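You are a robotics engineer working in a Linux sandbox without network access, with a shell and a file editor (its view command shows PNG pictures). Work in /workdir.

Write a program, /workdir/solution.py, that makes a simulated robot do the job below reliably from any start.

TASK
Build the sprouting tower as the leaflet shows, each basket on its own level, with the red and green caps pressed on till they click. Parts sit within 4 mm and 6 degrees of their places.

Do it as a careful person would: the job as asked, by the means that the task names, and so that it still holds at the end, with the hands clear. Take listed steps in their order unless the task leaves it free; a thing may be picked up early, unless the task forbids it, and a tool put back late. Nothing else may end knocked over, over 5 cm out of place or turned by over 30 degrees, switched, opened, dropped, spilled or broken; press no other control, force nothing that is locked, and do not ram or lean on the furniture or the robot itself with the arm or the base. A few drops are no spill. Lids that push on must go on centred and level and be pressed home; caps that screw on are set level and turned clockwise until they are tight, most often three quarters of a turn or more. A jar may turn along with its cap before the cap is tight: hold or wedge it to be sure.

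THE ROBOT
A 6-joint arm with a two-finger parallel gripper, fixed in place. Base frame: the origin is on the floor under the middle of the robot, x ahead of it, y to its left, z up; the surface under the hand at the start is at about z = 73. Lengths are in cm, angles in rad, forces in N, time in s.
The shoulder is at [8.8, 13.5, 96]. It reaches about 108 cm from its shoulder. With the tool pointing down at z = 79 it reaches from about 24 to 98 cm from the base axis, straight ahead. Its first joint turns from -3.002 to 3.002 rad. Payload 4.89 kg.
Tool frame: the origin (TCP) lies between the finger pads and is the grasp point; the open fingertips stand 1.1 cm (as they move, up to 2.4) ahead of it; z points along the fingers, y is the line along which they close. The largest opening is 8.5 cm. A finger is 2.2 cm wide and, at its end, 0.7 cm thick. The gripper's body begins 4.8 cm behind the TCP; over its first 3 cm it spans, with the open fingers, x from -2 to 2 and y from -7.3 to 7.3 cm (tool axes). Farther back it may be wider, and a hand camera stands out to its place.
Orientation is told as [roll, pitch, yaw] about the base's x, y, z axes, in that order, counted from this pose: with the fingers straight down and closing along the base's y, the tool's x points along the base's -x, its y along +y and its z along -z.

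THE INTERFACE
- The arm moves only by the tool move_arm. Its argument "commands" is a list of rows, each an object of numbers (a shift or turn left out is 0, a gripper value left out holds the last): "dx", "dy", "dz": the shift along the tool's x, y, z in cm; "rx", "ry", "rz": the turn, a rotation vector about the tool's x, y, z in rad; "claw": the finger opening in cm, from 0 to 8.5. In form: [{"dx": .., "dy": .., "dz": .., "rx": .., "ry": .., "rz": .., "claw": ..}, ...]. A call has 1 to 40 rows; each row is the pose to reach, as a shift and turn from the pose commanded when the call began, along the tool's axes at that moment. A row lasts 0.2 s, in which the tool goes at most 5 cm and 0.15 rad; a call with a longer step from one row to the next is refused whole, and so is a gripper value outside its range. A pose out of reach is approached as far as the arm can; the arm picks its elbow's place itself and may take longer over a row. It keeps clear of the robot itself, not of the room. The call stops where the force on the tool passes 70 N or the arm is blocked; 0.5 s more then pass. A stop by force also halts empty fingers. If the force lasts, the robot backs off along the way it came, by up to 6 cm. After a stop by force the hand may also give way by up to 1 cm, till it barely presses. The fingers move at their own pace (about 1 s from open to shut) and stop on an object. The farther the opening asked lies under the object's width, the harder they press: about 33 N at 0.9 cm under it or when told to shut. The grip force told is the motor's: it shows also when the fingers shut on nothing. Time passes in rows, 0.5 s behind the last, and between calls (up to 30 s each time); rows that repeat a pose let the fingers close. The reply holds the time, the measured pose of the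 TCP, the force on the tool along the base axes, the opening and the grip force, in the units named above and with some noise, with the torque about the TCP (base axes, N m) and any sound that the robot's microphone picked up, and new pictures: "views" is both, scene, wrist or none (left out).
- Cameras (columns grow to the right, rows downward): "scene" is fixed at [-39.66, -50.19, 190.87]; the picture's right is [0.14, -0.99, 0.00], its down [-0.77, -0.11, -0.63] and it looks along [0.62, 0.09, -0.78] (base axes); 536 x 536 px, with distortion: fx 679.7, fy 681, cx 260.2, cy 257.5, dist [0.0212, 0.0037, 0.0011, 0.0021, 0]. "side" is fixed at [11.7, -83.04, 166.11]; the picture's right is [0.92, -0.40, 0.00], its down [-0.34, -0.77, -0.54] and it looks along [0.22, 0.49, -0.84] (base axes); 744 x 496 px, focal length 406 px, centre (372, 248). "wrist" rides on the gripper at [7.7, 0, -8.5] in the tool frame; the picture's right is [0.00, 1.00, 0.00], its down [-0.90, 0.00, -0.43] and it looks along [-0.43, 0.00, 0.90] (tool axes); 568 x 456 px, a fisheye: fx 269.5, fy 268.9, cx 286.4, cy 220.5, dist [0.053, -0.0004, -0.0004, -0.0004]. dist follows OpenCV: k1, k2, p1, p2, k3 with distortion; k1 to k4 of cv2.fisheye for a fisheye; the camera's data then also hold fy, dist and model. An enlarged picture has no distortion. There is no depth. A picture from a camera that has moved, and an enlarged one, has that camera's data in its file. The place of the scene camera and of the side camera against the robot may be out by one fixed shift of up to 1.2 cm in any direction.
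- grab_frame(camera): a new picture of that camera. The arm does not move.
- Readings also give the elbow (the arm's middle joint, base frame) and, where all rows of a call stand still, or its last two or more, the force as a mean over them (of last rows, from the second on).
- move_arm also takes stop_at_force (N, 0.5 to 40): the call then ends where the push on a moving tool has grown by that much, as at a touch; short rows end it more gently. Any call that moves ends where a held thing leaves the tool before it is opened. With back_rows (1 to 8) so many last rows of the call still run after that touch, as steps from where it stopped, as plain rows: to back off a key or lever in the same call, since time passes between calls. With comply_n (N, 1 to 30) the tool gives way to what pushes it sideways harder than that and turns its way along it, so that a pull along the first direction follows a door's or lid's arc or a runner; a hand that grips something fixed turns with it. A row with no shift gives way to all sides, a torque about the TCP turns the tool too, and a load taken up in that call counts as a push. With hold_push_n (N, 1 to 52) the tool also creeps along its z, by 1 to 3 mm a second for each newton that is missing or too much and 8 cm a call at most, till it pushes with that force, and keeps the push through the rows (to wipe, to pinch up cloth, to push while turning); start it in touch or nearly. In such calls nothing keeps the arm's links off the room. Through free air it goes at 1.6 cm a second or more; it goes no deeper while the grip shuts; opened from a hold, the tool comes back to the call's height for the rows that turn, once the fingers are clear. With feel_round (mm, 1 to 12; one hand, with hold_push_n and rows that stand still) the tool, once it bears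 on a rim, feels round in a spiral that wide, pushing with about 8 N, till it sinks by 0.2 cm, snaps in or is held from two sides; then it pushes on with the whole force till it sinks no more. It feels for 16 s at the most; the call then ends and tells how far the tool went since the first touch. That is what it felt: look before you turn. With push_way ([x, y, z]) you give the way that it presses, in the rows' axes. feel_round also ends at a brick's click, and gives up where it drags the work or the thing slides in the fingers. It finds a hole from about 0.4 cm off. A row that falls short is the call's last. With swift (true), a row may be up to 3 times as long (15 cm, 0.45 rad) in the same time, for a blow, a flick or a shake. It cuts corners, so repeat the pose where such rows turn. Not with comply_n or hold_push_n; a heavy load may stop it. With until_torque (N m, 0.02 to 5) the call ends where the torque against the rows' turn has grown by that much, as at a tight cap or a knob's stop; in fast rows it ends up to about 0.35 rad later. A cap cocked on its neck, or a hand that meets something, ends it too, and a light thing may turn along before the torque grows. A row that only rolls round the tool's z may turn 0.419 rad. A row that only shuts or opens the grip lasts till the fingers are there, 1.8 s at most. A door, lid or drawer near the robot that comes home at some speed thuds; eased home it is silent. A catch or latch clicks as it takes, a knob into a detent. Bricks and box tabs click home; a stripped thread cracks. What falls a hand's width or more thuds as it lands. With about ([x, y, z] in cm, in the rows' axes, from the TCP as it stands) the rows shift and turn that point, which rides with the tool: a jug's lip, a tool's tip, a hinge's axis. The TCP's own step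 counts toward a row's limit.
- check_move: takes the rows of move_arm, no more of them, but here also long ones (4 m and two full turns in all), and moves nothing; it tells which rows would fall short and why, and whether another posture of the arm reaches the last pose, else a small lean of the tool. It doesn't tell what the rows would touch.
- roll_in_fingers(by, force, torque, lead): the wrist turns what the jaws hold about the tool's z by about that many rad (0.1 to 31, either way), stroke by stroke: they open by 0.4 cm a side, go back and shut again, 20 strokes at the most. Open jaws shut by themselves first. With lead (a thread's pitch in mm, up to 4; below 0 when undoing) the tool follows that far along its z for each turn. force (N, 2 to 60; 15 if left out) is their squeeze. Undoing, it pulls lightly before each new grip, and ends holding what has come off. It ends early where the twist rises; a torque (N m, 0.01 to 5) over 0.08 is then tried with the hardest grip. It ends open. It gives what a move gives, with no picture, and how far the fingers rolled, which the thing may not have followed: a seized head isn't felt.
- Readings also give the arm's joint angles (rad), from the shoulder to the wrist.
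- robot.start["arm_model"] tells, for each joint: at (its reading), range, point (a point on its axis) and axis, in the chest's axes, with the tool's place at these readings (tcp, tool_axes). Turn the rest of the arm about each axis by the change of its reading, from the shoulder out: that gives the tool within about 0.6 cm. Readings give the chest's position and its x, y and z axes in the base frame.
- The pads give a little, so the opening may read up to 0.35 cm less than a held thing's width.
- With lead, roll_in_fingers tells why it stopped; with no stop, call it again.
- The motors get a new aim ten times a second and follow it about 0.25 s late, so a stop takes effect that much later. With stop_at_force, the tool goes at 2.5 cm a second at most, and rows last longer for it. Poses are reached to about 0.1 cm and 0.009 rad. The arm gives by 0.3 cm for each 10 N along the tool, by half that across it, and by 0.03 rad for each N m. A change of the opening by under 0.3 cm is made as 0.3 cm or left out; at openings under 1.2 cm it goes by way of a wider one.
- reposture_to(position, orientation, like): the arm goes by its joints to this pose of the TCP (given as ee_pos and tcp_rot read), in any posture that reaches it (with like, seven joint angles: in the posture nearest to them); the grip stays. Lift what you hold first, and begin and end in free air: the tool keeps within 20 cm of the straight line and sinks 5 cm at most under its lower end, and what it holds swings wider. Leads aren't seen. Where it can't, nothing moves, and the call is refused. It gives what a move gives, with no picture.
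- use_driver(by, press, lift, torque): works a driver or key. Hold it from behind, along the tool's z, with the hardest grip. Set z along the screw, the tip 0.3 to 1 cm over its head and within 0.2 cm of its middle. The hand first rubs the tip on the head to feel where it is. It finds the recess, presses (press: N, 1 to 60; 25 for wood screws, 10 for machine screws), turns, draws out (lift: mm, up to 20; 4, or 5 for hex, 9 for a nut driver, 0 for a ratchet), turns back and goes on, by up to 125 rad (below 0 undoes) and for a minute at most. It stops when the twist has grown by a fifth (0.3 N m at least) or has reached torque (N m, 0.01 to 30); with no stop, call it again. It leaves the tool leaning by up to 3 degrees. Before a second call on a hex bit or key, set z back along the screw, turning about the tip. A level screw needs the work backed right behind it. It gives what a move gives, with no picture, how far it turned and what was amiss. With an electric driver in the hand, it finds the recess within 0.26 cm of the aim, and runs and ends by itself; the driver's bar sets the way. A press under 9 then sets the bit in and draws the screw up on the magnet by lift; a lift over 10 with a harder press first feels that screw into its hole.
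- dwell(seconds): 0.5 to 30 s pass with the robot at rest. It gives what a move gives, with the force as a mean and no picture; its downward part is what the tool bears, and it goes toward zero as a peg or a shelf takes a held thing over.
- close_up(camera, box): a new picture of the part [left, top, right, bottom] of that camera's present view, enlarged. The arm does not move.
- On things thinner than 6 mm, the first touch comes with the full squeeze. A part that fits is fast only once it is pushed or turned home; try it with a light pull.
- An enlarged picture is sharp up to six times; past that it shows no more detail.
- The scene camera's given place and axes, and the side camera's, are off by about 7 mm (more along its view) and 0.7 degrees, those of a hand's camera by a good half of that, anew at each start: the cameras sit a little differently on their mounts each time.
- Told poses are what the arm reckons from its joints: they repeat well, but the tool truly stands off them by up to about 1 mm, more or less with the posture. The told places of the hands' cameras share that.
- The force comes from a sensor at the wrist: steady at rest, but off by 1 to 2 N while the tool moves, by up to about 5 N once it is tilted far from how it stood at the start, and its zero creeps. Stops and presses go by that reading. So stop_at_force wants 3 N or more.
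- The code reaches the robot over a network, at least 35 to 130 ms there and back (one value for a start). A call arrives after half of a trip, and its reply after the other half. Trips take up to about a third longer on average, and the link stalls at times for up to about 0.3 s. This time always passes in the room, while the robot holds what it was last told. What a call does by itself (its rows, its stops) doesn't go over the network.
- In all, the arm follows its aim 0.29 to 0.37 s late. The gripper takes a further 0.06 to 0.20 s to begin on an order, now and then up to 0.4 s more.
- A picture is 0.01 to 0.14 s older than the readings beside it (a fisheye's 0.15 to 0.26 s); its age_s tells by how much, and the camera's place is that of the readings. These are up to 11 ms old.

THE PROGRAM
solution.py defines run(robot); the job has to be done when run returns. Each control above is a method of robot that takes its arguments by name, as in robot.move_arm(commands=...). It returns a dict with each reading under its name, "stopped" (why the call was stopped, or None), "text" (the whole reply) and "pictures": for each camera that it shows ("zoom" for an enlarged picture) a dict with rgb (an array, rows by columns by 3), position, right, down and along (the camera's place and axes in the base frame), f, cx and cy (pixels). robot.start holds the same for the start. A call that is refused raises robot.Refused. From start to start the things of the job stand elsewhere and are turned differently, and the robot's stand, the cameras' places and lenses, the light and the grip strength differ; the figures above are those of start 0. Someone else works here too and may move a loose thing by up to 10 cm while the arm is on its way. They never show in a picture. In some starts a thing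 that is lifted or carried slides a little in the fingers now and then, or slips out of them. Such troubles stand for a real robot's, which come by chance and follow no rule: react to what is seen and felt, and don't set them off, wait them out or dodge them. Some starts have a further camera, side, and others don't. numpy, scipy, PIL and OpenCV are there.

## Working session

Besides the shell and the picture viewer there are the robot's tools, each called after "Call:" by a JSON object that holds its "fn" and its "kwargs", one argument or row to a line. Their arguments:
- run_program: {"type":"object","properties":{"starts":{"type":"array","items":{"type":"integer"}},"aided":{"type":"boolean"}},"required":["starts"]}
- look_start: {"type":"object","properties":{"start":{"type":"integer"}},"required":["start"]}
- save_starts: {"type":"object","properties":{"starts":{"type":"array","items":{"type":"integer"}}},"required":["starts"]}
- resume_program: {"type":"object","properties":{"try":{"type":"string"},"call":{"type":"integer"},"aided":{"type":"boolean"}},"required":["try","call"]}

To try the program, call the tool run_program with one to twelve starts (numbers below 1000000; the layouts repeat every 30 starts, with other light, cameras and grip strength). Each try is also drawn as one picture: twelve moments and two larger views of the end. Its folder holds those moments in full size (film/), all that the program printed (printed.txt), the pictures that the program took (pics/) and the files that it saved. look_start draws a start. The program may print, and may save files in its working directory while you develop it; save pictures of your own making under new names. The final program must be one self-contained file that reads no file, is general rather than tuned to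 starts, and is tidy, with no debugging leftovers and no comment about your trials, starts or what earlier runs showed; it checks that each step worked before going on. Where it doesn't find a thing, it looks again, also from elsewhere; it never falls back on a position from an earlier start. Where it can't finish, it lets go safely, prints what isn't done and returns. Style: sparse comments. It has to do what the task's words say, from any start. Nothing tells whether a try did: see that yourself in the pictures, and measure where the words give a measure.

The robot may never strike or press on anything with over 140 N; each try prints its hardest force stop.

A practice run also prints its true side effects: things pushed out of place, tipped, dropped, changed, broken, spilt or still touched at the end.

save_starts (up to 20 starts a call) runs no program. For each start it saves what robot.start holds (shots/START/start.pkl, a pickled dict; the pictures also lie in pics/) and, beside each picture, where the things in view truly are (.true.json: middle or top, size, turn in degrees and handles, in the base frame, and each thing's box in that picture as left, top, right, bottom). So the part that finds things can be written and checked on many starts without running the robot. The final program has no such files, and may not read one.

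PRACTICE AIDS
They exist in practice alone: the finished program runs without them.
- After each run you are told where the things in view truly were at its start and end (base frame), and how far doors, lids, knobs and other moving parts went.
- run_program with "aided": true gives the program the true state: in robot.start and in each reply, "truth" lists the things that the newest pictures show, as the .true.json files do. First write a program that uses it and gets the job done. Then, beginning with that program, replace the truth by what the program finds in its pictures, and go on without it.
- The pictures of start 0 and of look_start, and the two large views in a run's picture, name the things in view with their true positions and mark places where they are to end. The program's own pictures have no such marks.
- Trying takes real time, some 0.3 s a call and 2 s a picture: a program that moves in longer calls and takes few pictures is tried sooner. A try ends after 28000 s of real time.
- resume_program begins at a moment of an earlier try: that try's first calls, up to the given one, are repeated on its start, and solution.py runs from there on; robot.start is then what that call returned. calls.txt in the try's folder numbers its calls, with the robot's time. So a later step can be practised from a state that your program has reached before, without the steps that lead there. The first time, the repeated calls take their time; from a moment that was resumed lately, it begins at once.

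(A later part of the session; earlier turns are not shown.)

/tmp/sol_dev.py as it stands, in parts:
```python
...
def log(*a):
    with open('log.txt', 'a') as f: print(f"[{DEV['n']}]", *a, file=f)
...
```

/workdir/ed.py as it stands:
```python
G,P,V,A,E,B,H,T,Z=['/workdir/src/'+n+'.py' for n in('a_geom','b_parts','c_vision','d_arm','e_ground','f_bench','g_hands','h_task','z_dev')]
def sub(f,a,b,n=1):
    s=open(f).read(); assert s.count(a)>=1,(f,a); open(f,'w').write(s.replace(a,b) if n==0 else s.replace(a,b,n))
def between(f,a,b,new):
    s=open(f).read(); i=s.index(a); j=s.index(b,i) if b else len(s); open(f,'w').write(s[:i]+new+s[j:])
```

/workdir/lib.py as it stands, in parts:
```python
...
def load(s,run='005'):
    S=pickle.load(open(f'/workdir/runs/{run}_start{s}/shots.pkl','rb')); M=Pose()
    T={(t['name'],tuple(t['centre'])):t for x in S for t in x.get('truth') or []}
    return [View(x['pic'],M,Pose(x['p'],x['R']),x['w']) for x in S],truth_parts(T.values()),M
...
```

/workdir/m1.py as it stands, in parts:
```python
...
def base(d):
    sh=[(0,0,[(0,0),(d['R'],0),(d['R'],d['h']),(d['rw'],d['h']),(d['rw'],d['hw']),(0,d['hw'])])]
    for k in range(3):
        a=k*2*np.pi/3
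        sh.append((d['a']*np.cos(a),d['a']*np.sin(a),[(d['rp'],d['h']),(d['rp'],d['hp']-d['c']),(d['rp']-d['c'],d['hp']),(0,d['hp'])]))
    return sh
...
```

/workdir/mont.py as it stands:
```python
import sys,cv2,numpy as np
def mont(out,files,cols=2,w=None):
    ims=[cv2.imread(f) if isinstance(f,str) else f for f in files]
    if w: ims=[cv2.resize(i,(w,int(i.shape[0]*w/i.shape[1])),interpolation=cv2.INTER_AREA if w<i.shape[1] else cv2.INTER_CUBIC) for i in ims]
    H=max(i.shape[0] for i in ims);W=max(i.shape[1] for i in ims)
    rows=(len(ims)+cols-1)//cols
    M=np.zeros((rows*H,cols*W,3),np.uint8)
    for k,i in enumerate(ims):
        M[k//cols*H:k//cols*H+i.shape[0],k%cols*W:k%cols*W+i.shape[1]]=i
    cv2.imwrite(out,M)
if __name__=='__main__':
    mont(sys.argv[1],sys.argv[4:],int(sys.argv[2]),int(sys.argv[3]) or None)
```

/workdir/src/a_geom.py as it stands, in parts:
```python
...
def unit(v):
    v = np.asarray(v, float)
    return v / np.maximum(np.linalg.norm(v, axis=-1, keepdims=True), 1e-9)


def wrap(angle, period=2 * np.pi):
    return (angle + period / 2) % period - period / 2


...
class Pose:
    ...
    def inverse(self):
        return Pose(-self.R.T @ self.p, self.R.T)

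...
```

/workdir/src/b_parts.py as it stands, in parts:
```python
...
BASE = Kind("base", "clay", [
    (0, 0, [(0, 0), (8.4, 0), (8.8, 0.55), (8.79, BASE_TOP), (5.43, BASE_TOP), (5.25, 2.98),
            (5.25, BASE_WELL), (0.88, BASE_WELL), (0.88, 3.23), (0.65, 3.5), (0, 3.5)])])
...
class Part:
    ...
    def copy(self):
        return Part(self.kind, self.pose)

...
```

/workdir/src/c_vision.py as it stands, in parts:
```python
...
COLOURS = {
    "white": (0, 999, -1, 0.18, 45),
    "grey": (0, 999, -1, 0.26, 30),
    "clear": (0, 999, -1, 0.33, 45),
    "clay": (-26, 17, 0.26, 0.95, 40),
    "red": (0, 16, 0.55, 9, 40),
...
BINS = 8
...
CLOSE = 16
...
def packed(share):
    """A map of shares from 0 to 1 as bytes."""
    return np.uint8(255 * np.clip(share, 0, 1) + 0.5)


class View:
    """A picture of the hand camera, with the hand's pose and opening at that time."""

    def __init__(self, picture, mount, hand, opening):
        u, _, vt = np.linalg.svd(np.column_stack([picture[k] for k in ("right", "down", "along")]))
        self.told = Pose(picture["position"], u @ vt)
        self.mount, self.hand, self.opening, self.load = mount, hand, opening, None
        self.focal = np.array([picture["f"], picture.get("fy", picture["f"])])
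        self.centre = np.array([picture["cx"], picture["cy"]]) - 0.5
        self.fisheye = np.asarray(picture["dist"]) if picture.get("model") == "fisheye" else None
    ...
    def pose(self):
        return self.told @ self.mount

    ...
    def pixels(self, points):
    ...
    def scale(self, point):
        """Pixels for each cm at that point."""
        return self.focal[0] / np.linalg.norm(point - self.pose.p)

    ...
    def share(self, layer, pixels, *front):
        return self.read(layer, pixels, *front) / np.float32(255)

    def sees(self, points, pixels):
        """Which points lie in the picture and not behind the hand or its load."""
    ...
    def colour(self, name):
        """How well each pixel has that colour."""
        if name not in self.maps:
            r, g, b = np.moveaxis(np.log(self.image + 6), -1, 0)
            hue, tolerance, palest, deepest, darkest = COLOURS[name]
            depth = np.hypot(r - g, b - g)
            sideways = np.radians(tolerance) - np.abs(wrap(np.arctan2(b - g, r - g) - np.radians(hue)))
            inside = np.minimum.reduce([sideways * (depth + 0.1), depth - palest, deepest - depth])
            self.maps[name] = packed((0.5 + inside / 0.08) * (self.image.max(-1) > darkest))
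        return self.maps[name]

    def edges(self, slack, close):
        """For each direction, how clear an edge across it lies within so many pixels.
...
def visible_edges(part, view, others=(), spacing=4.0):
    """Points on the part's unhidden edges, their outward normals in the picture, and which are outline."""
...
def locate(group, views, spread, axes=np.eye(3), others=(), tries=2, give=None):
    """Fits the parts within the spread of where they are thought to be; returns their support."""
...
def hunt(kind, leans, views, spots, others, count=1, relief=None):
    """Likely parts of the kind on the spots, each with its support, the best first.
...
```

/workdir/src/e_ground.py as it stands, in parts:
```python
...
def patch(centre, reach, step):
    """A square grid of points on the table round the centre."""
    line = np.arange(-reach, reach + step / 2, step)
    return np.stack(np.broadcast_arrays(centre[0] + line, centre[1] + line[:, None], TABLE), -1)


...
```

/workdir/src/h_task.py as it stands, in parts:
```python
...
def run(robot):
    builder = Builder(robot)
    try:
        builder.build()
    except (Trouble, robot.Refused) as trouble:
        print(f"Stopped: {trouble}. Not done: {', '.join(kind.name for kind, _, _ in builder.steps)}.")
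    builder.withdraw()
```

```bash
cd /workdir; cat src/z_dev.py build.py mem.py; cat lib.py | head -80
```

```text
# ================================================================ development only
import pickle, time, os, traceback
np.set_printoptions(precision=2, suppress=True, linewidth=200)
DEV = dict(n=0, b=None, views=[], k=0, t=time.time())
def log(*a):
    with open('log.txt', 'a') as f: print(f"[{DEV['n']}]", *a, file=f)
def shout(*a): log(*a); print(f"[{DEV['n']}]", *a)
class Spy:
    def __init__(s, robot): s.r = robot; s.start = robot.start; s.Refused = robot.Refused
    def __getattr__(s, name):
        f = getattr(s.r, name)
        def call(**kw):
            r = f(**kw); DEV['n'] += 1
            if r.get('truth'): DEV['truth'] = r['truth']
            if name == 'check_move':
                if 'every row' not in r['text']: log('check', r['text'][:130])
            elif name not in ('grab_frame', 'close_up'):
                extra = [l for l in r['text'].split('\n') if l.split(':')[0] not in ('joints allow a turn about the tool\'s z of','time','ee_pos','tcp_rot','force','wrist_torque','width','finger_force','joint angles','elbow','chest position','chest axes','mean force','truth')]
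                rows = kw.get('commands', [{}])
                if extra or r['stopped'] or len(kw) > 2 or 'claw' in rows[0]:
                    log(name[:4], {k: v for k, v in kw.items() if k not in ('commands', 'views')} or rows[0].get('claw', ''), 't', r['time'], np.array(r['ee_pos']), 'F', r['force'], 'w', r['width'], r['finger_force'], ' | '.join(extra).replace('the force on the tool changed by as much as was asked; the commanded pose now lies on the row\'s line, as far along as the tool got', 'touch')[:260])
            return r
        return call
_view = Arm.view
def view(s, pic):
    v = _view(s, pic); v.call = DEV['n']; v.drawn = []; v.rgb = pic['rgb']; flush(); DEV['views'].append(v)
    with open('views.pkl', 'ab') as f: pickle.dump((v.call, s.measured.p, s.measured.R, s.width, s.mount.p, s.mount.R), f)
    return v
Arm.view = view
def flush():
    for v in DEV['views']:
        if v.drawn:
            im = (255 * (v.rgb[..., ::-1] / 255.) ** .75).astype(np.uint8).copy()
            for px, o in v.drawn:
                for (a, b), oo in zip(px, o): cv2.circle(im, (int(round(a)), int(round(b))), 1, (0, 0, 255) if oo else (255, 128, 0), -1)
            cv2.putText(im, str(v.call), (4, 18), 0, .6, (0, 255, 255), 2); cv2.imwrite(f'o{v.call:04d}.jpg', im)
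    DEV['views'].clear()
_locate = locate
def locate(group, views, spread, axes=np.eye(3), others=(), tries=2, give=None):
    import sys
    who = sys._getframe(1).f_code.co_name; who = sys._getframe(2).f_code.co_name if who == 'settle' else who; p0 = group[0].pose
    sc = _locate(group, views, spread, axes, others, tries, give)
    if who not in ('hunt', 'refresh', 'calibrate'):
        log(' fit', who, group[0].kind.name, len(group), f'{sc:.2f}', group[0].pose.p, 'd', (group[0].pose.p - p0.p) @ axes, (turn_of(group[0].pose.R @ p0.R.T) @ axes * 57.3).round(1), 'view', views[-1].call)
        for v in views[-1:]:
            for p in group:
                pts, n, o = visible_edges(p, v, [*group, *others], 9.); px = v.pixels(pts); k = v.sees(pts, px); v.drawn.append((px[k], o[k]))
    elif who == 'refresh' and sc < .5: log(' refresh', group[0].kind.name, f'{sc:.2f}', p0.p)
    return sc
def trace(cls, name, after=None):
    f = getattr(cls, name)
    def g(s, *a, **k):
        try: r = f(s, *a, **k)
        except Trouble as e:
            if not hasattr(e, 'seen'): e.seen = 1; 'dev drop' in str(e) or shout('TROUBLE in', name, str(e)[:90])
            raise
        if after: after(s, r, *a)
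        return r
    setattr(cls, name, g)
def dump(s):
    P = lambda L: [(p.kind.name, p.pose.p, p.pose.R) for p in L]
    return dict(pins=P(s.pins), loose=P(s.loose), tower=P(s.tower), lost=[k.name for k in s.lost], mount=(s.arm.mount.p, s.arm.mount.R), trays=[(t.p, t.R) for t in s.ground.trays], top=np.packbits(s.ground.top), cols=s.ground.columns, c=s.ground.cells[230, 230], eye=(s.arm.eye.p, s.arm.eye.R))
def restore(s, d):
    K = {k.name: k for k in [*KIT, BASE, PIN]}; P = lambda L: [Part(K[n], Pose(p, R)) for n, p, R in L]
    s.loose, s.tower, s.lost = P(d['loose']), P(d['tower']), [K[n] for n in d['lost']]
    s.pins = P(d.get('pins', [])); s.lost_at = d.get('lost_at')
    s.arm.mount.p, s.arm.mount.R = d['mount']; g = s.ground = Ground.__new__(Ground); s.arm.eye = Pose(*d['eye'])
    g.cells = patch(d['c'], g.REACH, g.STEP); n = len(g.cells); g.top = np.unpackbits(d['top'])[:n * n].reshape(n, n) > 0
    g.trays = [Pose(*t) for t in d['trays']]; s.scenery = g.columns = d['cols']
def save(s, *a):
    DEV['done'] = len(s.tower) - 4
    pickle.dump(dump(s), open(f"state{DEV['n']:04d}.pkl", 'wb')); log('=== state saved; tower', len(s.tower) - 4, s.tower[-1].kind.name, 'real', round(time.time() - DEV['t']), 'sim', s.arm.reply['time'])
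def surveyed(s, *a):
    if s.lost: shout('not found', [k.name for k in s.lost])
    for p in s.loose: log('  ', p.kind.name, p.middle, round(bearing(p.pose.axis), 2) if p.pose.lean > 1 else '')
    log('mount', s.arm.mount.p, turn_of(s.arm.mount.R) * 100, 'base', s.tower[0].pose.p, round(s.tower[0].pose.yaw, 3), 'lost', [k.name for k in s.lost]); save(s)
trace(Builder, 'survey', surveyed); trace(Builder, 'step', save)
trace(Builder, 'pick', lambda s, g, *a: log('picked', a[0].kind.name, 'posture', posture(s.arm.hand), 'stretch', round(stretch(s.arm.hand))))
for _n in ('place', 'turn_up', 'travel', 'inspect', 'fetch', 'put_down', 'line_up', 'press', 'check_posts'): trace(Builder, _n)
trace(Builder, 'find_tower', lambda s, r: shout('found tower', s.tower[0].pose.p, round(s.tower[0].pose.yaw, 3)))
trace(Builder, 'lose', lambda s, r, p: shout('lost', p.kind.name, p.middle))
trace(Builder, 'line_up', lambda s, r, *a: log('seat', r.p, 'hand z', round((r @ s.held.pose.inverse()).p[2], 2)))
_take = Bench.take_in
def take_in(s, hits, least, believed):
    n = len(s.loose); log(' hits', [(p.kind.name[:7], round(float(sc), 2), p.middle.round(1).tolist(), round(p.pose.lean, 1)) for sc, p in hits[:4]]); _take(s, hits, least, believed)
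    if least == .5 and s.loose[n:]: shout('took in', [(p.kind.name, p.middle.round(1).tolist(), round(p.pose.lean, 1)) for p in s.loose[n:]])
Bench.take_in = take_in
_refresh = Bench.refresh
def refresh(s):
    old = [p.middle for p in s.loose]; _refresh(s)
    for p, m in zip(s.loose, old):
        if apart(p.middle, m) > 0.01: shout('moved', p.kind.name, m, p.middle)
Bench.refresh = refresh
NAMES = {'dish': 'sprouting dish', 'green basket': 'wheatgrass basket', 'purple basket': 'red cabbage basket', 'yellow basket': 'wheat grain basket', 'dome': 'clear dome', 'red cap': 'siphon cap', 'green cap': 'post cap'}
def true_of(kind, near):
    L = [t for t in DEV.get('truth', []) if t['name'] == NAMES.get(kind.name, kind.name)]
    return min(L, key=lambda t: np.linalg.norm(t['centre'] - near)) if L else None
_hold = Handler.check_hold
def check_hold(s, view):
    a = s.in_hand(); r = _hold(s, view); b = s.in_hand(); t = true_of(a.kind, a.middle)
    if t and np.linalg.norm(t['centre'] - a.middle) < 4:
        c = np.array(t['centre']) - (1.4 * heading(np.radians(t['yaw'] + 90)) if a.kind is DISH else 0)
        log(' TRUE hold', a.kind.name, 'slid', (c - a.middle) @ view.hand.R, 'left', (c - b.middle) @ view.hand.R, 'tilt', t['tilt'], 'est', round(np.degrees(b.pose.lean)))
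    return r
Handler.check_hold = check_hold
_two = Bench.two_views
def two_views(s, c):
    r = _two(s, c)
    for k in set(s.lost): log(' TRUE lost', k.name, [(t['centre'], t['tilt']) for t in DEV.get('truth', []) if t['name'] == NAMES.get(k.name, k.name)])
    return r
Bench.two_views = two_views
DROPS = 0
_glide = Arm.glide
def glide(s, *path, step=4.0):
    import sys
    b = sys._getframe(1).f_locals.get('self'); rng = DEV.setdefault('rng', np.random.default_rng(int(s.first_view.image.sum()) % 9973))
    if DROPS and sys._getframe(1).f_code.co_name == 'travel' and b.held and DEV.get('dropped') != len(b.tower) and rng.random() < DROPS * (1 if b.held.kind.slender else 2.5):
        poses = spaced([s.hand, *path], step); k = rng.integers(1, len(poses) + 1); poses = (poses + poses[-1:] * 3)[:k + 2]
        if len(poses) > 30: s.follow(poses[:-20]); poses = poses[-20:]
        rows = s.rows(poses); w = b.held_width; DEV['dropped'] = len(b.tower)
        for r in rows[-3:]: r['claw'] = w + 1.2
        s.note(s.robot.move_arm(commands=rows, views='none')); s.hand = s.measured; s.adrift = True
        s.follow([s.hand] * 3); s.grip(w - .9); shout('DEV DROP', b.held.kind.name, f'{k}', b.in_hand().middle)
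        raise Trouble('dev drop')
    return _glide(s, *path, step=step)
Arm.glide = glide
FLIP = 0
_study = Bench.study
def study(s, part, views):
    r = _study(s, part, views)
    if FLIP and part.kind in CAPS and not DEV.get('stood'):
        if part.pose.lean < .5: DEV['stood'] = 1
        elif part.pose.lean > 2.7: DEV['stood'] = 1
        else: part.pose = part.pose @ Pose(UP * part.kind.height, DOWN)
    return r
Bench.study = study
RESUME = None
_run = run
def run(robot):
    spy = Spy(robot)
    if RESUME:
        src = pickle.loads(RESUME[0]); DEV['n'] = RESUME[1]
        spy.start = dict(robot.start, pictures=robot.grab_frame(camera='wrist')['pictures']); DEV['n'] += 1
        Builder.survey = lambda s: restore(s, src)
        _steps = leaflet_steps(); globals()['leaflet_steps'] = lambda: _steps[len(src['tower']) - 4:RESUME[2]]
    try: _run(spy)
    except Exception: print(traceback.format_exc()[-500:]); log(traceback.format_exc())
    flush(); print('real', round(time.time() - DEV['t']), 'steps done', DEV.get('done'))
import sys,glob,re
# build.py [final] | build.py resume <state file> [last step]
fs=sorted(glob.glob('/workdir/src/[a-z]_*.py'))
if sys.argv[1:2]==['final']: fs=fs[:-1]
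s=''.join(open(f).read() for f in fs)
if sys.argv[1:2]==['resume']:
    s=s.replace('RESUME = None',f"RESUME = ({open(sys.argv[2],'rb').read()!r}, {int(re.findall('state([0-9]+)',sys.argv[2])[0])}, {sys.argv[3] if len(sys.argv)>3 else None})")
import os
s=s.replace('DROPS = 0','DROPS = '+os.environ.get('DROPS','0'))
s=s.replace('FLIP = 0','FLIP = '+os.environ.get('FLIP','0'))
open('/workdir/solution.py','w').write(s); compile(s,'s','exec')
import resource,tracemalloc
def rss(tag):
    print(tag,'now',cur,'peak',resource.getrusage(resource.RUSAGE_SELF).ru_maxrss//1024,'traced',[x>>20 for x in tracemalloc.get_traced_memory()],round(time.time()-t0,1)); tracemalloc.reset_peak()
from lib import *
t0=time.time(); tracemalloc.start(); rss('import')
run='030_start35'; calls=sorted(runviews(run))[:16]
allv=[runview(run,c) for c in calls if c<=21]; print([(c,v.size.tolist()) for c,v in zip(calls,allv)]); rss('views')
d=pickle.load(open(sorted(glob.glob(f'runs/{run}/state*.pkl'))[0],'rb')); tower=base_with_pins(Pose(*d['tower'][0][1:]))
hunt(BASE,[0],allv[:1],patch(allv[0].pose.p,60,.8).reshape(-1,3),[]); rss('base')
views=[v for v in allv[1:] if v.fisheye is not None]
for v in allv: v.mount=Pose(*d['mount'])
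for v in allv[1:7]: locate([tower[0].copy()],[v],[1.8,1.8,1,0,0,0])
rss('calibrate'); print([[k for k in v.maps] for v in allv[3:5]])
g=Ground(views,tower[0]); rss('ground')
spots=g.spots(tower[0].pose.p,g.REACH); spots=spots[g.inset(spots)>-12]
for kind in KIT:
    h=hunt(kind,[LYING*(kind in CAPS)],views,spots,tower,KIT[kind]); rss(kind.name+str([round(float(x[0]),3) for x in h[:3]]))
print({k:(m.dtype.name,m.nbytes>>20) for k,m in views[-1].maps.items()})
import glob,pickle,time,sys
for f in sorted(glob.glob('/workdir/src/[a-y]_*.py')): exec(compile(open(f).read(),f,'exec'))
from mont import mont
np.set_printoptions(precision=2,suppress=True,linewidth=200)
NAMES={'sprouting tower base':BASE,'sprouting dish':DISH,'long post':LONG_POST,'short post':SHORT_POST,'wheatgrass basket':GREEN_BASKET,'red cabbage basket':PURPLE_BASKET,'wheat grain basket':YELLOW_BASKET,'clear dome':DOME,'siphon cap':RED_CAP,'post cap':GREEN_CAP}
def truth_parts(truth):
    out=[]
    for t in truth:
        k=NAMES.get(t['name']); 
        if k is None: continue
        c=np.array(t['centre']); yaw=np.radians(t['yaw']+90)
        if t['tilt']>45:
            R=turn(UP*yaw)@turn([0,np.pi/2,0]); out.append(Part(k,Pose(c-R[:,2]*k.height/2,R)))
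        else:
            if k is DISH: c=c-1.4*heading(yaw)
            out.append(Part(k,upright(c[0],c[1],c[2]-k.height/2 if k is not BASE else 73,yaw)))
    return out
def load(s,run='005'):
    S=pickle.load(open(f'/workdir/runs/{run}_start{s}/shots.pkl','rb')); M=Pose()
    T={(t['name'],tuple(t['centre'])):t for x in S for t in x.get('truth') or []}
    return [View(x['pic'],M,Pose(x['p'],x['R']),x['w']) for x in S],truth_parts(T.values()),M
STARTS=[0,1,3,4,7,10,13,16,17,18,2,12]
def draw(view,parts,k=1,others=None,col=(0,255,0)):
    im=cv2.resize((255*(np.clip(view.image[...,::-1],0,255)/255)**.7).astype(np.uint8),None,fx=k,fy=k,interpolation=cv2.INTER_CUBIC)
    for p in parts:
        pts,n,o=visible_edges(p,view,parts if others is None else others)[:3]; px=view.pixels(pts); s=view.sees(pts,px)
        for (u,v),oo in zip(px[s],o[s]): cv2.circle(im,(int((u+.5)*k),int((v+.5)*k)),1 if k>1 else 0,(0,0,255) if oo else (255,128,0),-1 if k>1 else 1)
    return im

import json
from PIL import Image
def runviews(run):
    out={}
    with open(f'/workdir/runs/{run}/views.pkl','rb') as f:
        while True:
            try: r=pickle.load(f)
            except EOFError: break
            out[r[0]]=r
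    return out
def runview(run,call,V={}):
    if run not in V: V[run]=runviews(run)
    _,p,R,w,mp,mR=V[run][call]
    fs=sorted(glob.glob(f'/workdir/runs/{run}/pics/*_[zw]*.png'),key=lambda f:int(f.split('/')[-1].split('_')[0]))
    f=fs[len(fs)-len(V[run])+sorted(V[run]).index(call)]
    j=json.load(open(f[:-4]+'.json')); j['rgb']=np.array(Image.open(f).convert('RGB'))
    return View(j,Pose(mp,mR),Pose(p,R),w)

def take_stock(wanted,views,spots,others):
    b=Bench.__new__(Bench); b.lost=list(wanted); b.loose=[]; b.tower=list(others)
    for least in (.8,.4): b.take_in([h for k in dict.fromkeys(b.lost) for h in hunt(k,[LYING*(k in CAPS)],views,spots,b.parts,b.lost.count(k))],least,lambda p:True)
    return b.loose
```

```bash
cd /workdir; cat > expo.py <<'EOF'
import glob,numpy as np,cv2,sys
from PIL import Image
rows=[]
fs=glob.glob('shots/*/pics/*wrist.png')+[f for r in sorted(glob.glob('runs/03*')) for f in sorted(glob.glob(r+'/pics/000*wrist.png'))]
for f in fs:
    im=np.array(Image.open(f).convert('RGB')).astype(float)
    c=im[40:330,100:470]
    r,g,b=np.moveaxis(np.log(c+6),-1,0)
    h=np.degrees(np.arctan2(b-g,r-g)); d=np.hypot(r-g,b-g)
    m=(np.abs(h+55)<30)&(d>.15)
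    wood=np.median(c[m],0)
    lap=cv2.Laplacian(cv2.GaussianBlur(c.mean(-1),(0,0),.7),-1)
    noise=np.median(np.abs(c.mean(-1)-cv2.GaussianBlur(c.mean(-1),(0,0),1)))
    rows.append((wood.max(),f,wood,np.median(h[m]),np.median(d[m]),(c.max(-1)>=250).mean(),np.percentile(np.abs(lap),99),noise))
for r in sorted(rows,key=lambda r:r[0]): print(r[1].split('/')[1].ljust(12),r[2].astype(int),'hue %.0f sat %.2f clip %.2f sharp %.0f noise %.2f'%r[3:])
EOF
python expo.py; ls runs/034_start28/pics | head -8
```

```text
030_start39  [113  83  53] hue -58 sat 0.52 clip 0.00 sharp 28 noise 0.88
031_start39  [113  83  53] hue -58 sat 0.52 clip 0.00 sharp 28 noise 0.88
4            [116  91  65] hue -53 sat 0.45 clip 0.00 sharp 22 noise 1.11
104          [119  94  64] hue -58 sat 0.42 clip 0.00 sharp 20 noise 1.16
3            [121 102  82] hue -48 sat 0.18 clip 0.00 sharp 24 noise 0.92
112          [121  89  58] hue -58 sat 0.49 clip 0.00 sharp 20 noise 1.01
101          [121  95  64] hue -58 sat 0.42 clip 0.00 sharp 23 noise 1.08
100          [124  97  64] hue -58 sat 0.45 clip 0.00 sharp 19 noise 1.38
11           [125  86  55] hue -54 sat 0.56 clip 0.00 sharp 23 noise 0.94
103          [125  95  62] hue -58 sat 0.47 clip 0.00 sharp 15 noise 0.66
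107          [125  93  57] hue -58 sat 0.53 clip 0.00 sharp 24 noise 1.29
034_start27  [127  95  63] hue -54 sat 0.47 clip 0.00 sharp 19 noise 0.81
033_start20  [128  94  67] hue -58 sat 0.44 clip 0.00 sharp 28 noise 0.97
12           [129 101  67] hue -58 sat 0.46 clip 0.00 sharp 27 noise 1.01
032_start44  [130  89  59] hue -53 sat 0.53 clip 0.00 sharp 29 noise 0.77
7            [131 100  64] hue -58 sat 0.49 clip 0.00 sharp 25 noise 1.36
113          [134 101  67] hue -56 sat 0.46 clip 0.00 sharp 21 noise 1.16
9            [134 104  69] hue -58 sat 0.45 clip 0.00 sharp 19 noise 0.95
108          [137 102  70] hue -50 sat 0.45 clip 0.00 sharp 29 noise 1.07
117          [137 100  66] hue -57 sat 0.50 clip 0.00 sharp 24 noise 1.00
10           [137 103  67] hue -61 sat 0.50 clip 0.00 sharp 28 noise 1.55
030_start40  [137  96  63] hue -55 sat 0.53 clip 0.00 sharp 23 noise 0.88
102          [140  98  67] hue -52 sat 0.53 clip 0.00 sharp 34 noise 0.84
19           [140 107  74] hue -59 sat 0.45 clip 0.00 sharp 21 noise 1.02
105          [140 109  76] hue -64 sat 0.42 clip 0.00 sharp 23 noise 0.85
030_start38  [143 103  67] hue -56 sat 0.53 clip 0.00 sharp 24 noise 1.05
031_start38  [143 103  67] hue -56 sat 0.53 clip 0.00 sharp 24 noise 1.05
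17           [144  98  62] hue -59 sat 0.55 clip 0.00 sharp 33 noise 1.38
032_start30  [145 102  64] hue -54 sat 0.56 clip 0.00 sharp 36 noise 1.33
13           [147 111  73] hue -56 sat 0.47 clip 0.00 sharp 20 noise 0.78
033_start24  [149 113  74] hue -58 sat 0.48 clip 0.00 sharp 14 noise 0.66
115          [150 114  74] hue -53 sat 0.49 clip 0.00 sharp 28 noise 1.13
14           [151 113  68] hue -60 sat 0.57 clip 0.00 sharp 30 noise 1.49
032_start31  [151 108  66] hue -56 sat 0.56 clip 0.00 sharp 31 noise 1.39
114          [153 113  69] hue -57 sat 0.54 clip 0.00 sharp 21 noise 0.91
030_start42  [153 101  62] hue -52 sat 0.58 clip 0.00 sharp 27 noise 0.78
030_start43  [153 110  74] hue -55 sat 0.49 clip 0.00 sharp 27 noise 1.34
2            [154 122  82] hue -60 sat 0.44 clip 0.00 sharp 22 noise 1.39
1            [154 110  69] hue -54 sat 0.54 clip 0.00 sharp 26 noise 0.92
118          [155 116  77] hue -56 sat 0.48 clip 0.00 sharp 23 noise 1.14
032_start45  [155 114  76] hue -56 sat 0.49 clip 0.00 sharp 28 noise 1.12
109          [156 117  78] hue -58 sat 0.52 clip 0.00 sharp 40 noise 1.15
030_start37  [157 124  81] hue -60 sat 0.46 clip 0.00 sharp 47 noise 1.19
031_start37  [157 124  81] hue -60 sat 0.46 clip 0.00 sharp 47 noise 1.19
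8            [160 120  76] hue -62 sat 0.53 clip 0.00 sharp 36 noise 1.02
6            [163 115  79] hue -56 sat 0.49 clip 0.01 sharp 23 noise 0.90
116          [163 118  81] hue -57 sat 0.48 clip 0.00 sharp 24 noise 1.06
18           [163 126  88] hue -60 sat 0.44 clip 0.00 sharp 27 noise 1.08
119          [164 122  77] hue -57 sat 0.52 clip 0.00 sharp 25 noise 1.04
16           [164 123  78] hue -57 sat 0.54 clip 0.00 sharp 20 noise 1.05
106          [166 120  79] hue -56 sat 0.50 clip 0.00 sharp 32 noise 1.19
034_start29  [166 125  77] hue -58 sat 0.52 clip 0.00 sharp 30 noise 1.40
032_start33  [167 132  92] hue -63 sat 0.41 clip 0.00 sharp 22 noise 0.84
033_start22  [167 132  88] hue -60 sat 0.45 clip 0.00 sharp 18 noise 0.93
033_start21  [168 131 106] hue -48 sat 0.22 clip 0.00 sharp 18 noise 1.20
034_start25  [168 133  86] hue -64 sat 0.48 clip 0.01 sharp 25 noise 0.99
030_start41  [172 128  87] hue -58 sat 0.47 clip 0.01 sharp 36 noise 1.72
031_start41  [172 128  87] hue -58 sat 0.47 clip 0.01 sharp 36 noise 1.72
030_start35  [173 125  83] hue -57 sat 0.52 clip 0.00 sharp 38 noise 1.80
111          [174 126  88] hue -56 sat 0.47 clip 0.01 sharp 29 noise 1.01
0            [175 140  94] hue -61 sat 0.44 clip 0.01 sharp 45 noise 1.37
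110          [187 142  98] hue -45 sat 0.23 clip 0.05 sharp 37 noise 0.89
032_start32  [192 148  97] hue -56 sat 0.48 clip 0.11 sharp 33 noise 1.12
5            [198 149  92] hue -64 sat 0.52 clip 0.00 sharp 22 noise 1.26
033_start23  [206 153 104] hue -54 sat 0.48 clip 0.08 sharp 45 noise 1.48
034_start26  [208 156 106] hue -46 sat 0.26 clip 0.23 sharp 21 noise 1.07
15           [230 163 106] hue -56 sat 0.52 clip 0.16 sharp 32 noise 1.41
034_start28  [245 178 120] hue -58 sat 0.48 clip 0.53 sharp 33 noise 1.09
000_scene.json
000_scene.png
000_side.json
000_side.png
000_wrist.json
000_wrist.png
002_wrist.json
002_wrist.png
```

```bash
cd /workdir; ls runs/034_start28/pics | grep png | tr '\n' ' '; cat runs/034_start28/pics/002_wrist.json; python - <<'EOF'
from lib import *
fs=sorted(glob.glob('runs/034_start28/pics/*_[wz]*.png'))[:8]
mont('tmp/a.png',4,450,fs) if False else None
import subprocess; subprocess.run(['python','mont.py','tmp/a.png','4','450']+fs)
EOF
```

```text
000_scene.png 000_side.png 000_wrist.png 002_wrist.png 005_wrist.png 007_wrist.png 010_zoom.png 012_zoom.png 016_zoom.png 021_wrist.png 023_wrist.png 026_wrist.png 028_zoom.png 031_zoom.png 035_zoom.png 040_wrist.png 042_wrist.png 045_wrist.png 047_zoom.png 050_zoom.png 054_zoom.png {"position": [66.33, -0.98, 113.98], "right": [0.0158, 0.9998, -0.0056], "down": [0.9028, -0.0118, 0.43], "along": [0.4299, -0.0117, -0.9029], "f": 269.5, "cx": 286.4, "cy": 220.5, "fy": 268.9, "dist": [0.053, -0.0004, -0.0004, -0.0004], "model": "fisheye", "age_s": 0.209}
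```

View /workdir/tmp/a.png

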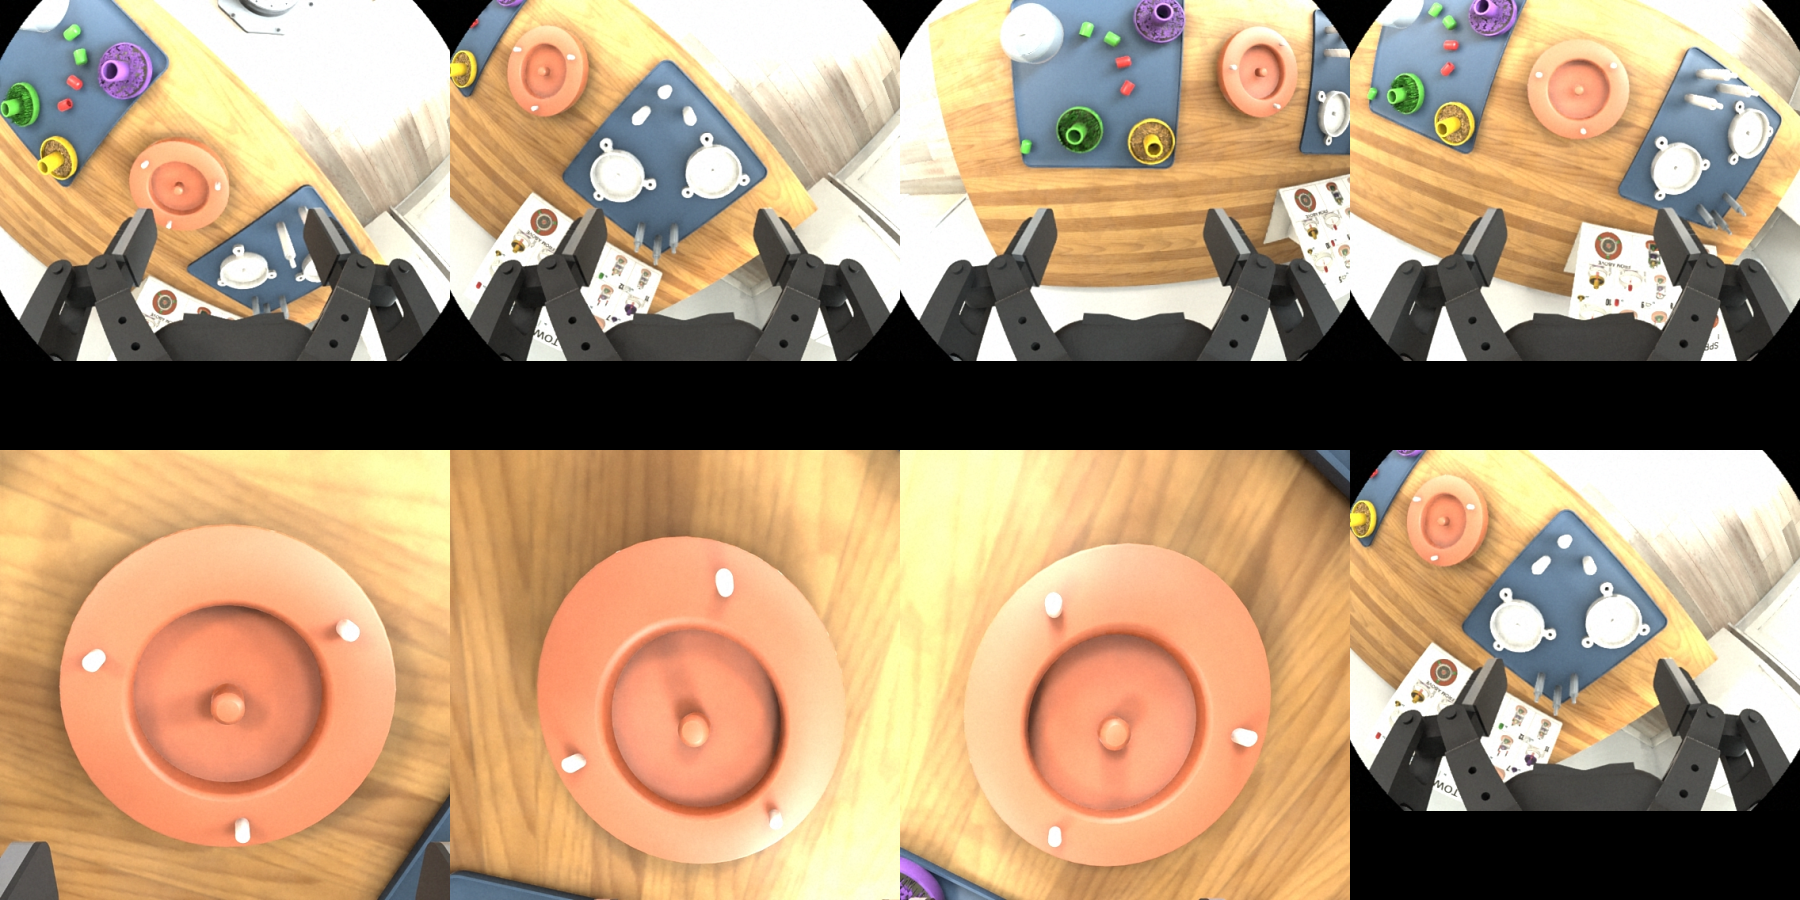

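```bash
cd /workdir; cat >> lib.py <<'EOF'

def picviews(run,mount=None):
    """Views of a final run, with the hand reckoned from the camera's told pose."""
    mount=mount or Pose(); out={}; eye=None
    for f in sorted(glob.glob(f'/workdir/runs/{run}/pics/*_[zw]*.png'),key=lambda f:int(f.split('/')[-1].split('_')[0])):
        j=json.load(open(f[:-4]+'.json')); j['rgb']=np.array(Image.open(f).convert('RGB'))
        v=View(j,mount,None,8.53)
        e=Pose((7.7,0,-8.5),np.column_stack([[0,1,0],unit([-.9,0,-.43]),unit([-.43,0,.9])]))
        v.hand=v.told@e.inverse(); out[int(f.split('/')[-1].split('_')[0])]=v
        if len(out)>22: break
    return out
EOF
cat > o1.py <<'EOF'
from lib import *
V=picviews('034_start28'); vs=[V[k] for k in (0,2,5,7,10,12,16)]
h=hunt(BASE,[0],vs[3:4],patch(vs[3].pose.p,30,.8).reshape(-1,3),[]); print([(round(s,2),p.pose.p) for s,p in h]); base=h[0][1]
ims=[]
for v in vs:
    t=base.copy(); sc=locate([t],[v],[1.8,1.8,1,0,0,0]); 
    pts,n,o=visible_edges(t,v,[],4.); px=v.pixels(pts[o]); n=n[o]; s=v.sees(pts[o],px); sca=v.scale(t.middle)
    bins=np.rint(np.arctan2(n[:,1],n[:,0])*BINS/np.pi).astype(int)%BINS
    print(round(sc,2),t.pose.p,'edge',v.share(v.edges(1,bool(sca>CLOSE)),px,bins)[s].mean(),'col',v.share(v.colour('clay'),px-2.4*n)[s].mean(),round(sca))
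    ims.append(cv2.resize(np.dstack([v.colour('blue'),v.colour('wood'),v.colour('clay')]),(400,400)))
cv2.imwrite('tmp/a.png',np.vstack([np.hstack(ims[:4]),np.hstack(ims[4:]+[ims[0]*0])]))
EOF
python o1.py
```

```text
[(np.float64(0.59), array([ 62.61, -26.34,  73.  ])), (np.float64(0.3), array([ 59.66, -29.9 ,  73.  ])), (np.float64(0.23), array([ 66.76, -28.16,  73.  ])), (np.float64(0.2), array([ 65.21, -22.32,  73.  ])), (np.float64(0.19), array([ 58.28, -25.18,  73.  ]))]
0.68 [ 62.39 -26.36  73.33] edge 0.9624387 col 0.50493264 7
0.75 [ 62.52 -26.45  73.11] edge 0.95682985 col 0.67124736 6
0.68 [ 62.75 -26.23  73.03] edge 0.97068626 col 0.5396079 6
0.58 [ 62.6  -26.34  73.1 ] edge 0.9847095 col 0.36769202 7
0.74 [ 62.55 -26.27  73.08] edge 0.96619266 col 0.6779358 23
0.64 [ 62.43 -26.74  73.03] edge 0.93216664 col 0.5735213 19
0.71 [ 63.07 -26.36  73.03] edge 0.97133994 col 0.6379085 19
```

View /workdir/tmp/a.png

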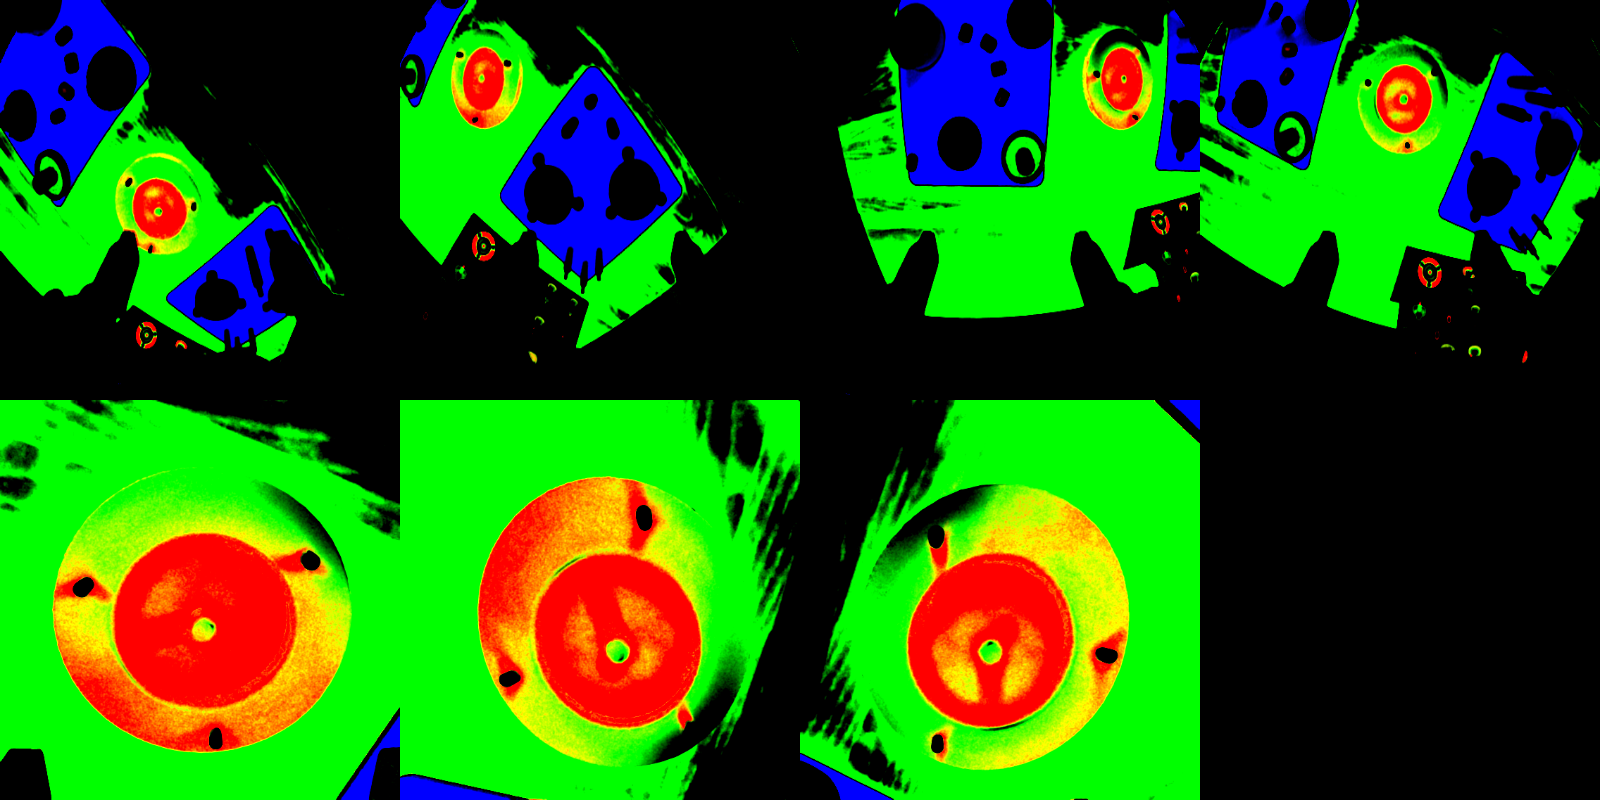

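```bash
cd /workdir; cp -r src src_v1; python - <<'EOF'
from ed import *
sub(V,'''        """How well each pixel has that colour."""
        if name not in self.maps:
            r, g, b = np.moveaxis(np.log(self.image + 6), -1, 0)
            hue, tolerance, palest, deepest, darkest = COLOURS[name]
            depth = np.hypot(r - g, b - g)
            sideways = np.radians(tolerance) - np.abs(wrap(np.arctan2(b - g, r - g) - np.radians(hue)))
            inside = np.minimum.reduce([sideways * (depth + 0.1), depth - palest, deepest - depth])
            self.maps[name] = packed((0.5 + inside / 0.08) * (self.image.max(-1) > darkest))
''','''        """How well each pixel has that colour, given that its red or green may be burnt out."""
        if name not in self.maps:
            share, burnt = likeness(self.image, name), self.image > 247
            glare = burnt.any(-1) & (self.image.min(-1) < 215)
            for red, green in itertools.product((0, 0.15, 0.3, 0.5), (0, 0.2)):
                brighter = self.image[glare] * (1 + burnt[glare] * (red, green, 0))
                share[glare] = np.maximum(share[glare], likeness(brighter, name))
            self.maps[name] = packed(share)
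''')
sub(V,'''class View:
''','''def likeness(rgb, name):
    """1 or more for pixels that have that colour, 0 or less for those that do not."""
    r, g, b = np.moveaxis(np.log(rgb + 6), -1, 0)
    hue, tolerance, palest, deepest, darkest = COLOURS[name]
    depth = np.hypot(r - g, b - g)
    sideways = np.radians(tolerance) - np.abs(wrap(np.arctan2(b - g, r - g) - np.radians(hue)))
    inside = np.minimum.reduce([sideways * (depth + 0.1), depth - palest, deepest - depth])
    return (0.5 + inside / 0.08) * (rgb.max(-1) > darkest)


class View:
''')
EOF
python o1.py
```

```text
[(np.float64(0.94), array([ 62.61, -26.34,  73.  ])), (np.float64(0.36), array([ 59.66, -29.9 ,  73.  ])), (np.float64(0.31), array([ 64.75, -22.23,  73.  ])), (np.float64(0.27), array([ 66.76, -28.16,  73.  ])), (np.float64(0.24), array([ 62.77, -11.77,  73.  ]))]
0.89 [ 62.39 -26.36  73.33] edge 0.9624387 col 0.937837 7
0.9 [ 62.52 -26.46  73.1 ] edge 0.9566651 col 0.98741144 6
0.83 [ 62.75 -26.23  73.03] edge 0.97068626 col 0.82 6
0.93 [ 62.6  -26.34  73.1 ] edge 0.9847095 col 0.9908257 7
0.94 [ 62.55 -26.27  73.08] edge 0.96619266 col 1.0 23
0.85 [ 62.43 -26.74  73.03] edge 0.93216664 col 0.9338843 19
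0.93 [ 63.07 -26.36  73.03] edge 0.97133994 col 0.96666664 19
```

View /workdir/tmp/a.png

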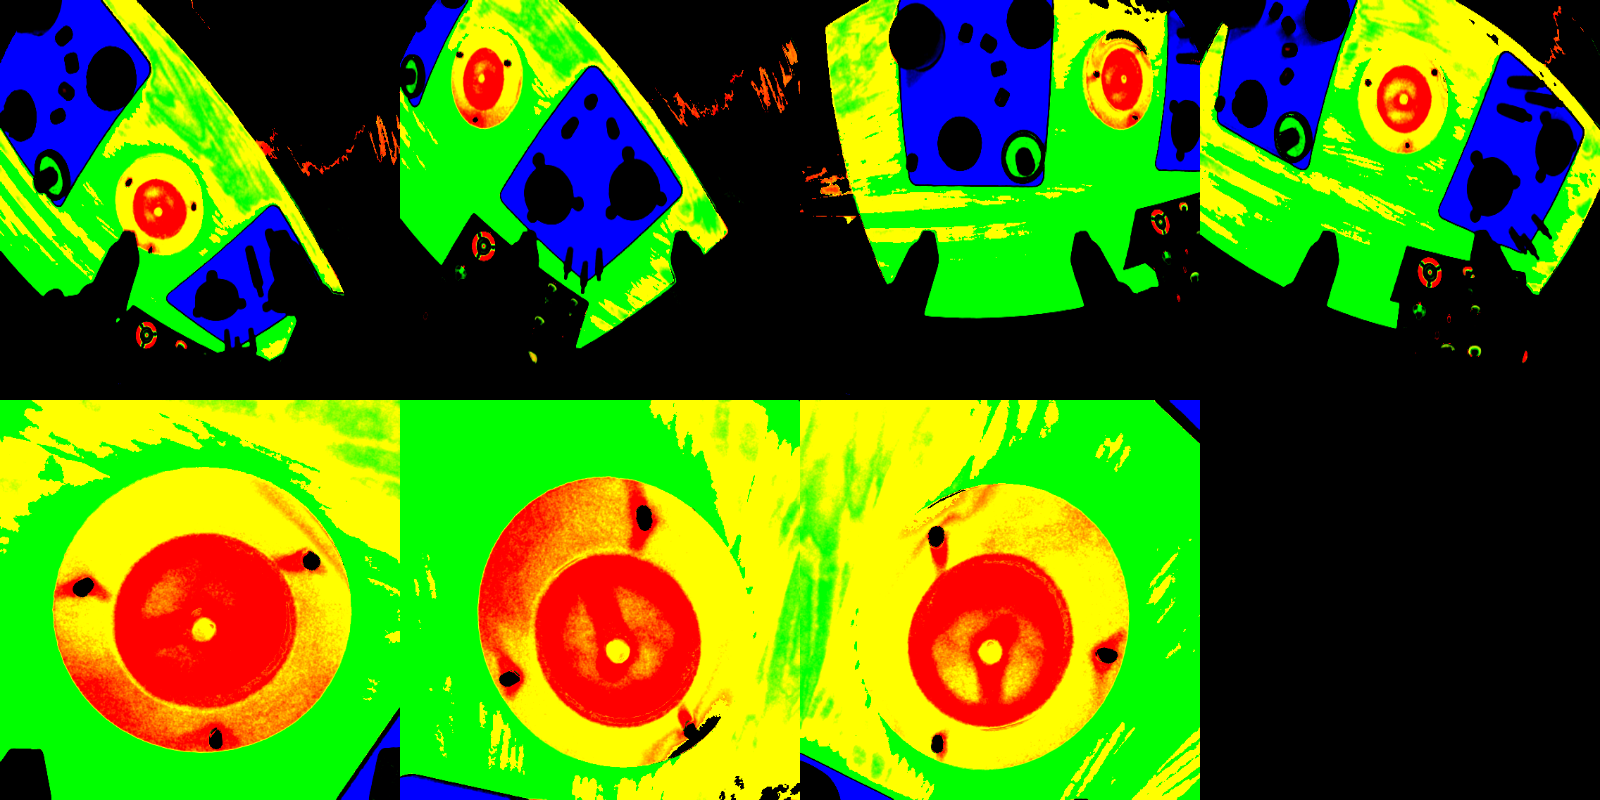

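Call:
{"fn": "save_starts", "kwargs": {
  "starts": [120,121,122,123,124,125,126,127,128,129,130,131,132,133,134,135,136,137,138,139]
}}

```text
shots/120: start.pkl, pics/000_scene.true.json, pics/000_wrist.true.json, pics/000_side.true.json
shots/121: start.pkl, pics/000_scene.true.json, pics/000_wrist.true.json, pics/000_side.true.json
shots/122: start.pkl, pics/000_scene.true.json, pics/000_wrist.true.json, pics/000_side.true.json
shots/123: start.pkl, pics/000_scene.true.json, pics/000_wrist.true.json, pics/000_side.true.json
shots/124: start.pkl, pics/000_scene.true.json, pics/000_wrist.true.json, pics/000_side.true.json
shots/125: start.pkl, pics/000_scene.true.json, pics/000_wrist.true.json, pics/000_side.true.json
shots/126: start.pkl, pics/000_scene.true.json, pics/000_wrist.true.json, pics/000_side.true.json
shots/127: start.pkl, pics/000_scene.true.json, pics/000_wrist.true.json, pics/000_side.true.json
shots/128: start.pkl, pics/000_scene.true.json, pics/000_wrist.true.json, pics/000_side.true.json
shots/129: start.pkl, pics/000_scene.true.json, pics/000_wrist.true.json, pics/000_side.true.json
shots/130: start.pkl, pics/000_scene.true.json, pics/000_wrist.true.json, pics/000_side.true.json
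shots/131: start.pkl, pics/000_scene.true.json, pics/000_wrist.true.json, pics/000_side.true.json
shots/132: start.pkl, pics/000_scene.true.json, pics/000_wrist.true.json, pics/000_side.true.json
shots/133: start.pkl, pics/000_scene.true.json, pics/000_wrist.true.json, pics/000_side.true.json
shots/134: start.pkl, pics/000_scene.true.json, pics/000_wrist.true.json, pics/000_side.true.json
shots/135: start.pkl, pics/000_scene.true.json, pics/000_wrist.true.json, pics/000_side.true.json
shots/136: start.pkl, pics/000_scene.true.json, pics/000_wrist.true.json, pics/000_side.true.json
shots/137: start.pkl, pics/000_scene.true.json, pics/000_wrist.true.json, pics/000_side.true.json
shots/138: start.pkl, pics/000_scene.true.json, pics/000_wrist.true.json, pics/000_side.true.json
shots/139: start.pkl, pics/000_scene.true.json, pics/000_wrist.true.json, pics/000_side.true.json
```

Call:
{"fn": "save_starts", "kwargs": {
  "starts": [140,141,142,143,144,145,146,147,148,149,150,151,152,153,154,155,156,157,158,159]
}}

```text
shots/140: start.pkl, pics/000_scene.true.json, pics/000_wrist.true.json, pics/000_side.true.json
shots/141: start.pkl, pics/000_scene.true.json, pics/000_wrist.true.json, pics/000_side.true.json
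shots/142: start.pkl, pics/000_scene.true.json, pics/000_wrist.true.json, pics/000_side.true.json
shots/143: start.pkl, pics/000_scene.true.json, pics/000_wrist.true.json, pics/000_side.true.json
shots/144: start.pkl, pics/000_scene.true.json, pics/000_wrist.true.json, pics/000_side.true.json
shots/145: start.pkl, pics/000_scene.true.json, pics/000_wrist.true.json, pics/000_side.true.json
shots/146: start.pkl, pics/000_scene.true.json, pics/000_wrist.true.json, pics/000_side.true.json
shots/147: start.pkl, pics/000_scene.true.json, pics/000_wrist.true.json, pics/000_side.true.json
shots/148: start.pkl, pics/000_scene.true.json, pics/000_wrist.true.json, pics/000_side.true.json
shots/149: start.pkl, pics/000_scene.true.json, pics/000_wrist.true.json, pics/000_side.true.json
shots/150: start.pkl, pics/000_scene.true.json, pics/000_wrist.true.json, pics/000_side.true.json
shots/151: start.pkl, pics/000_scene.true.json, pics/000_wrist.true.json, pics/000_side.true.json
shots/152: start.pkl, pics/000_scene.true.json, pics/000_wrist.true.json, pics/000_side.true.json
shots/153: start.pkl, pics/000_scene.true.json, pics/000_wrist.true.json, pics/000_side.true.json
shots/154: start.pkl, pics/000_scene.true.json, pics/000_wrist.true.json, pics/000_side.true.json
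shots/155: start.pkl, pics/000_scene.true.json, pics/000_wrist.true.json, pics/000_side.true.json
shots/156: start.pkl, pics/000_scene.true.json, pics/000_wrist.true.json, pics/000_side.true.json
shots/157: start.pkl, pics/000_scene.true.json, pics/000_wrist.true.json, pics/000_side.true.json
shots/158: start.pkl, pics/000_scene.true.json, pics/000_wrist.true.json, pics/000_side.true.json
shots/159: start.pkl, pics/000_scene.true.json, pics/000_wrist.true.json, pics/000_side.true.json
```

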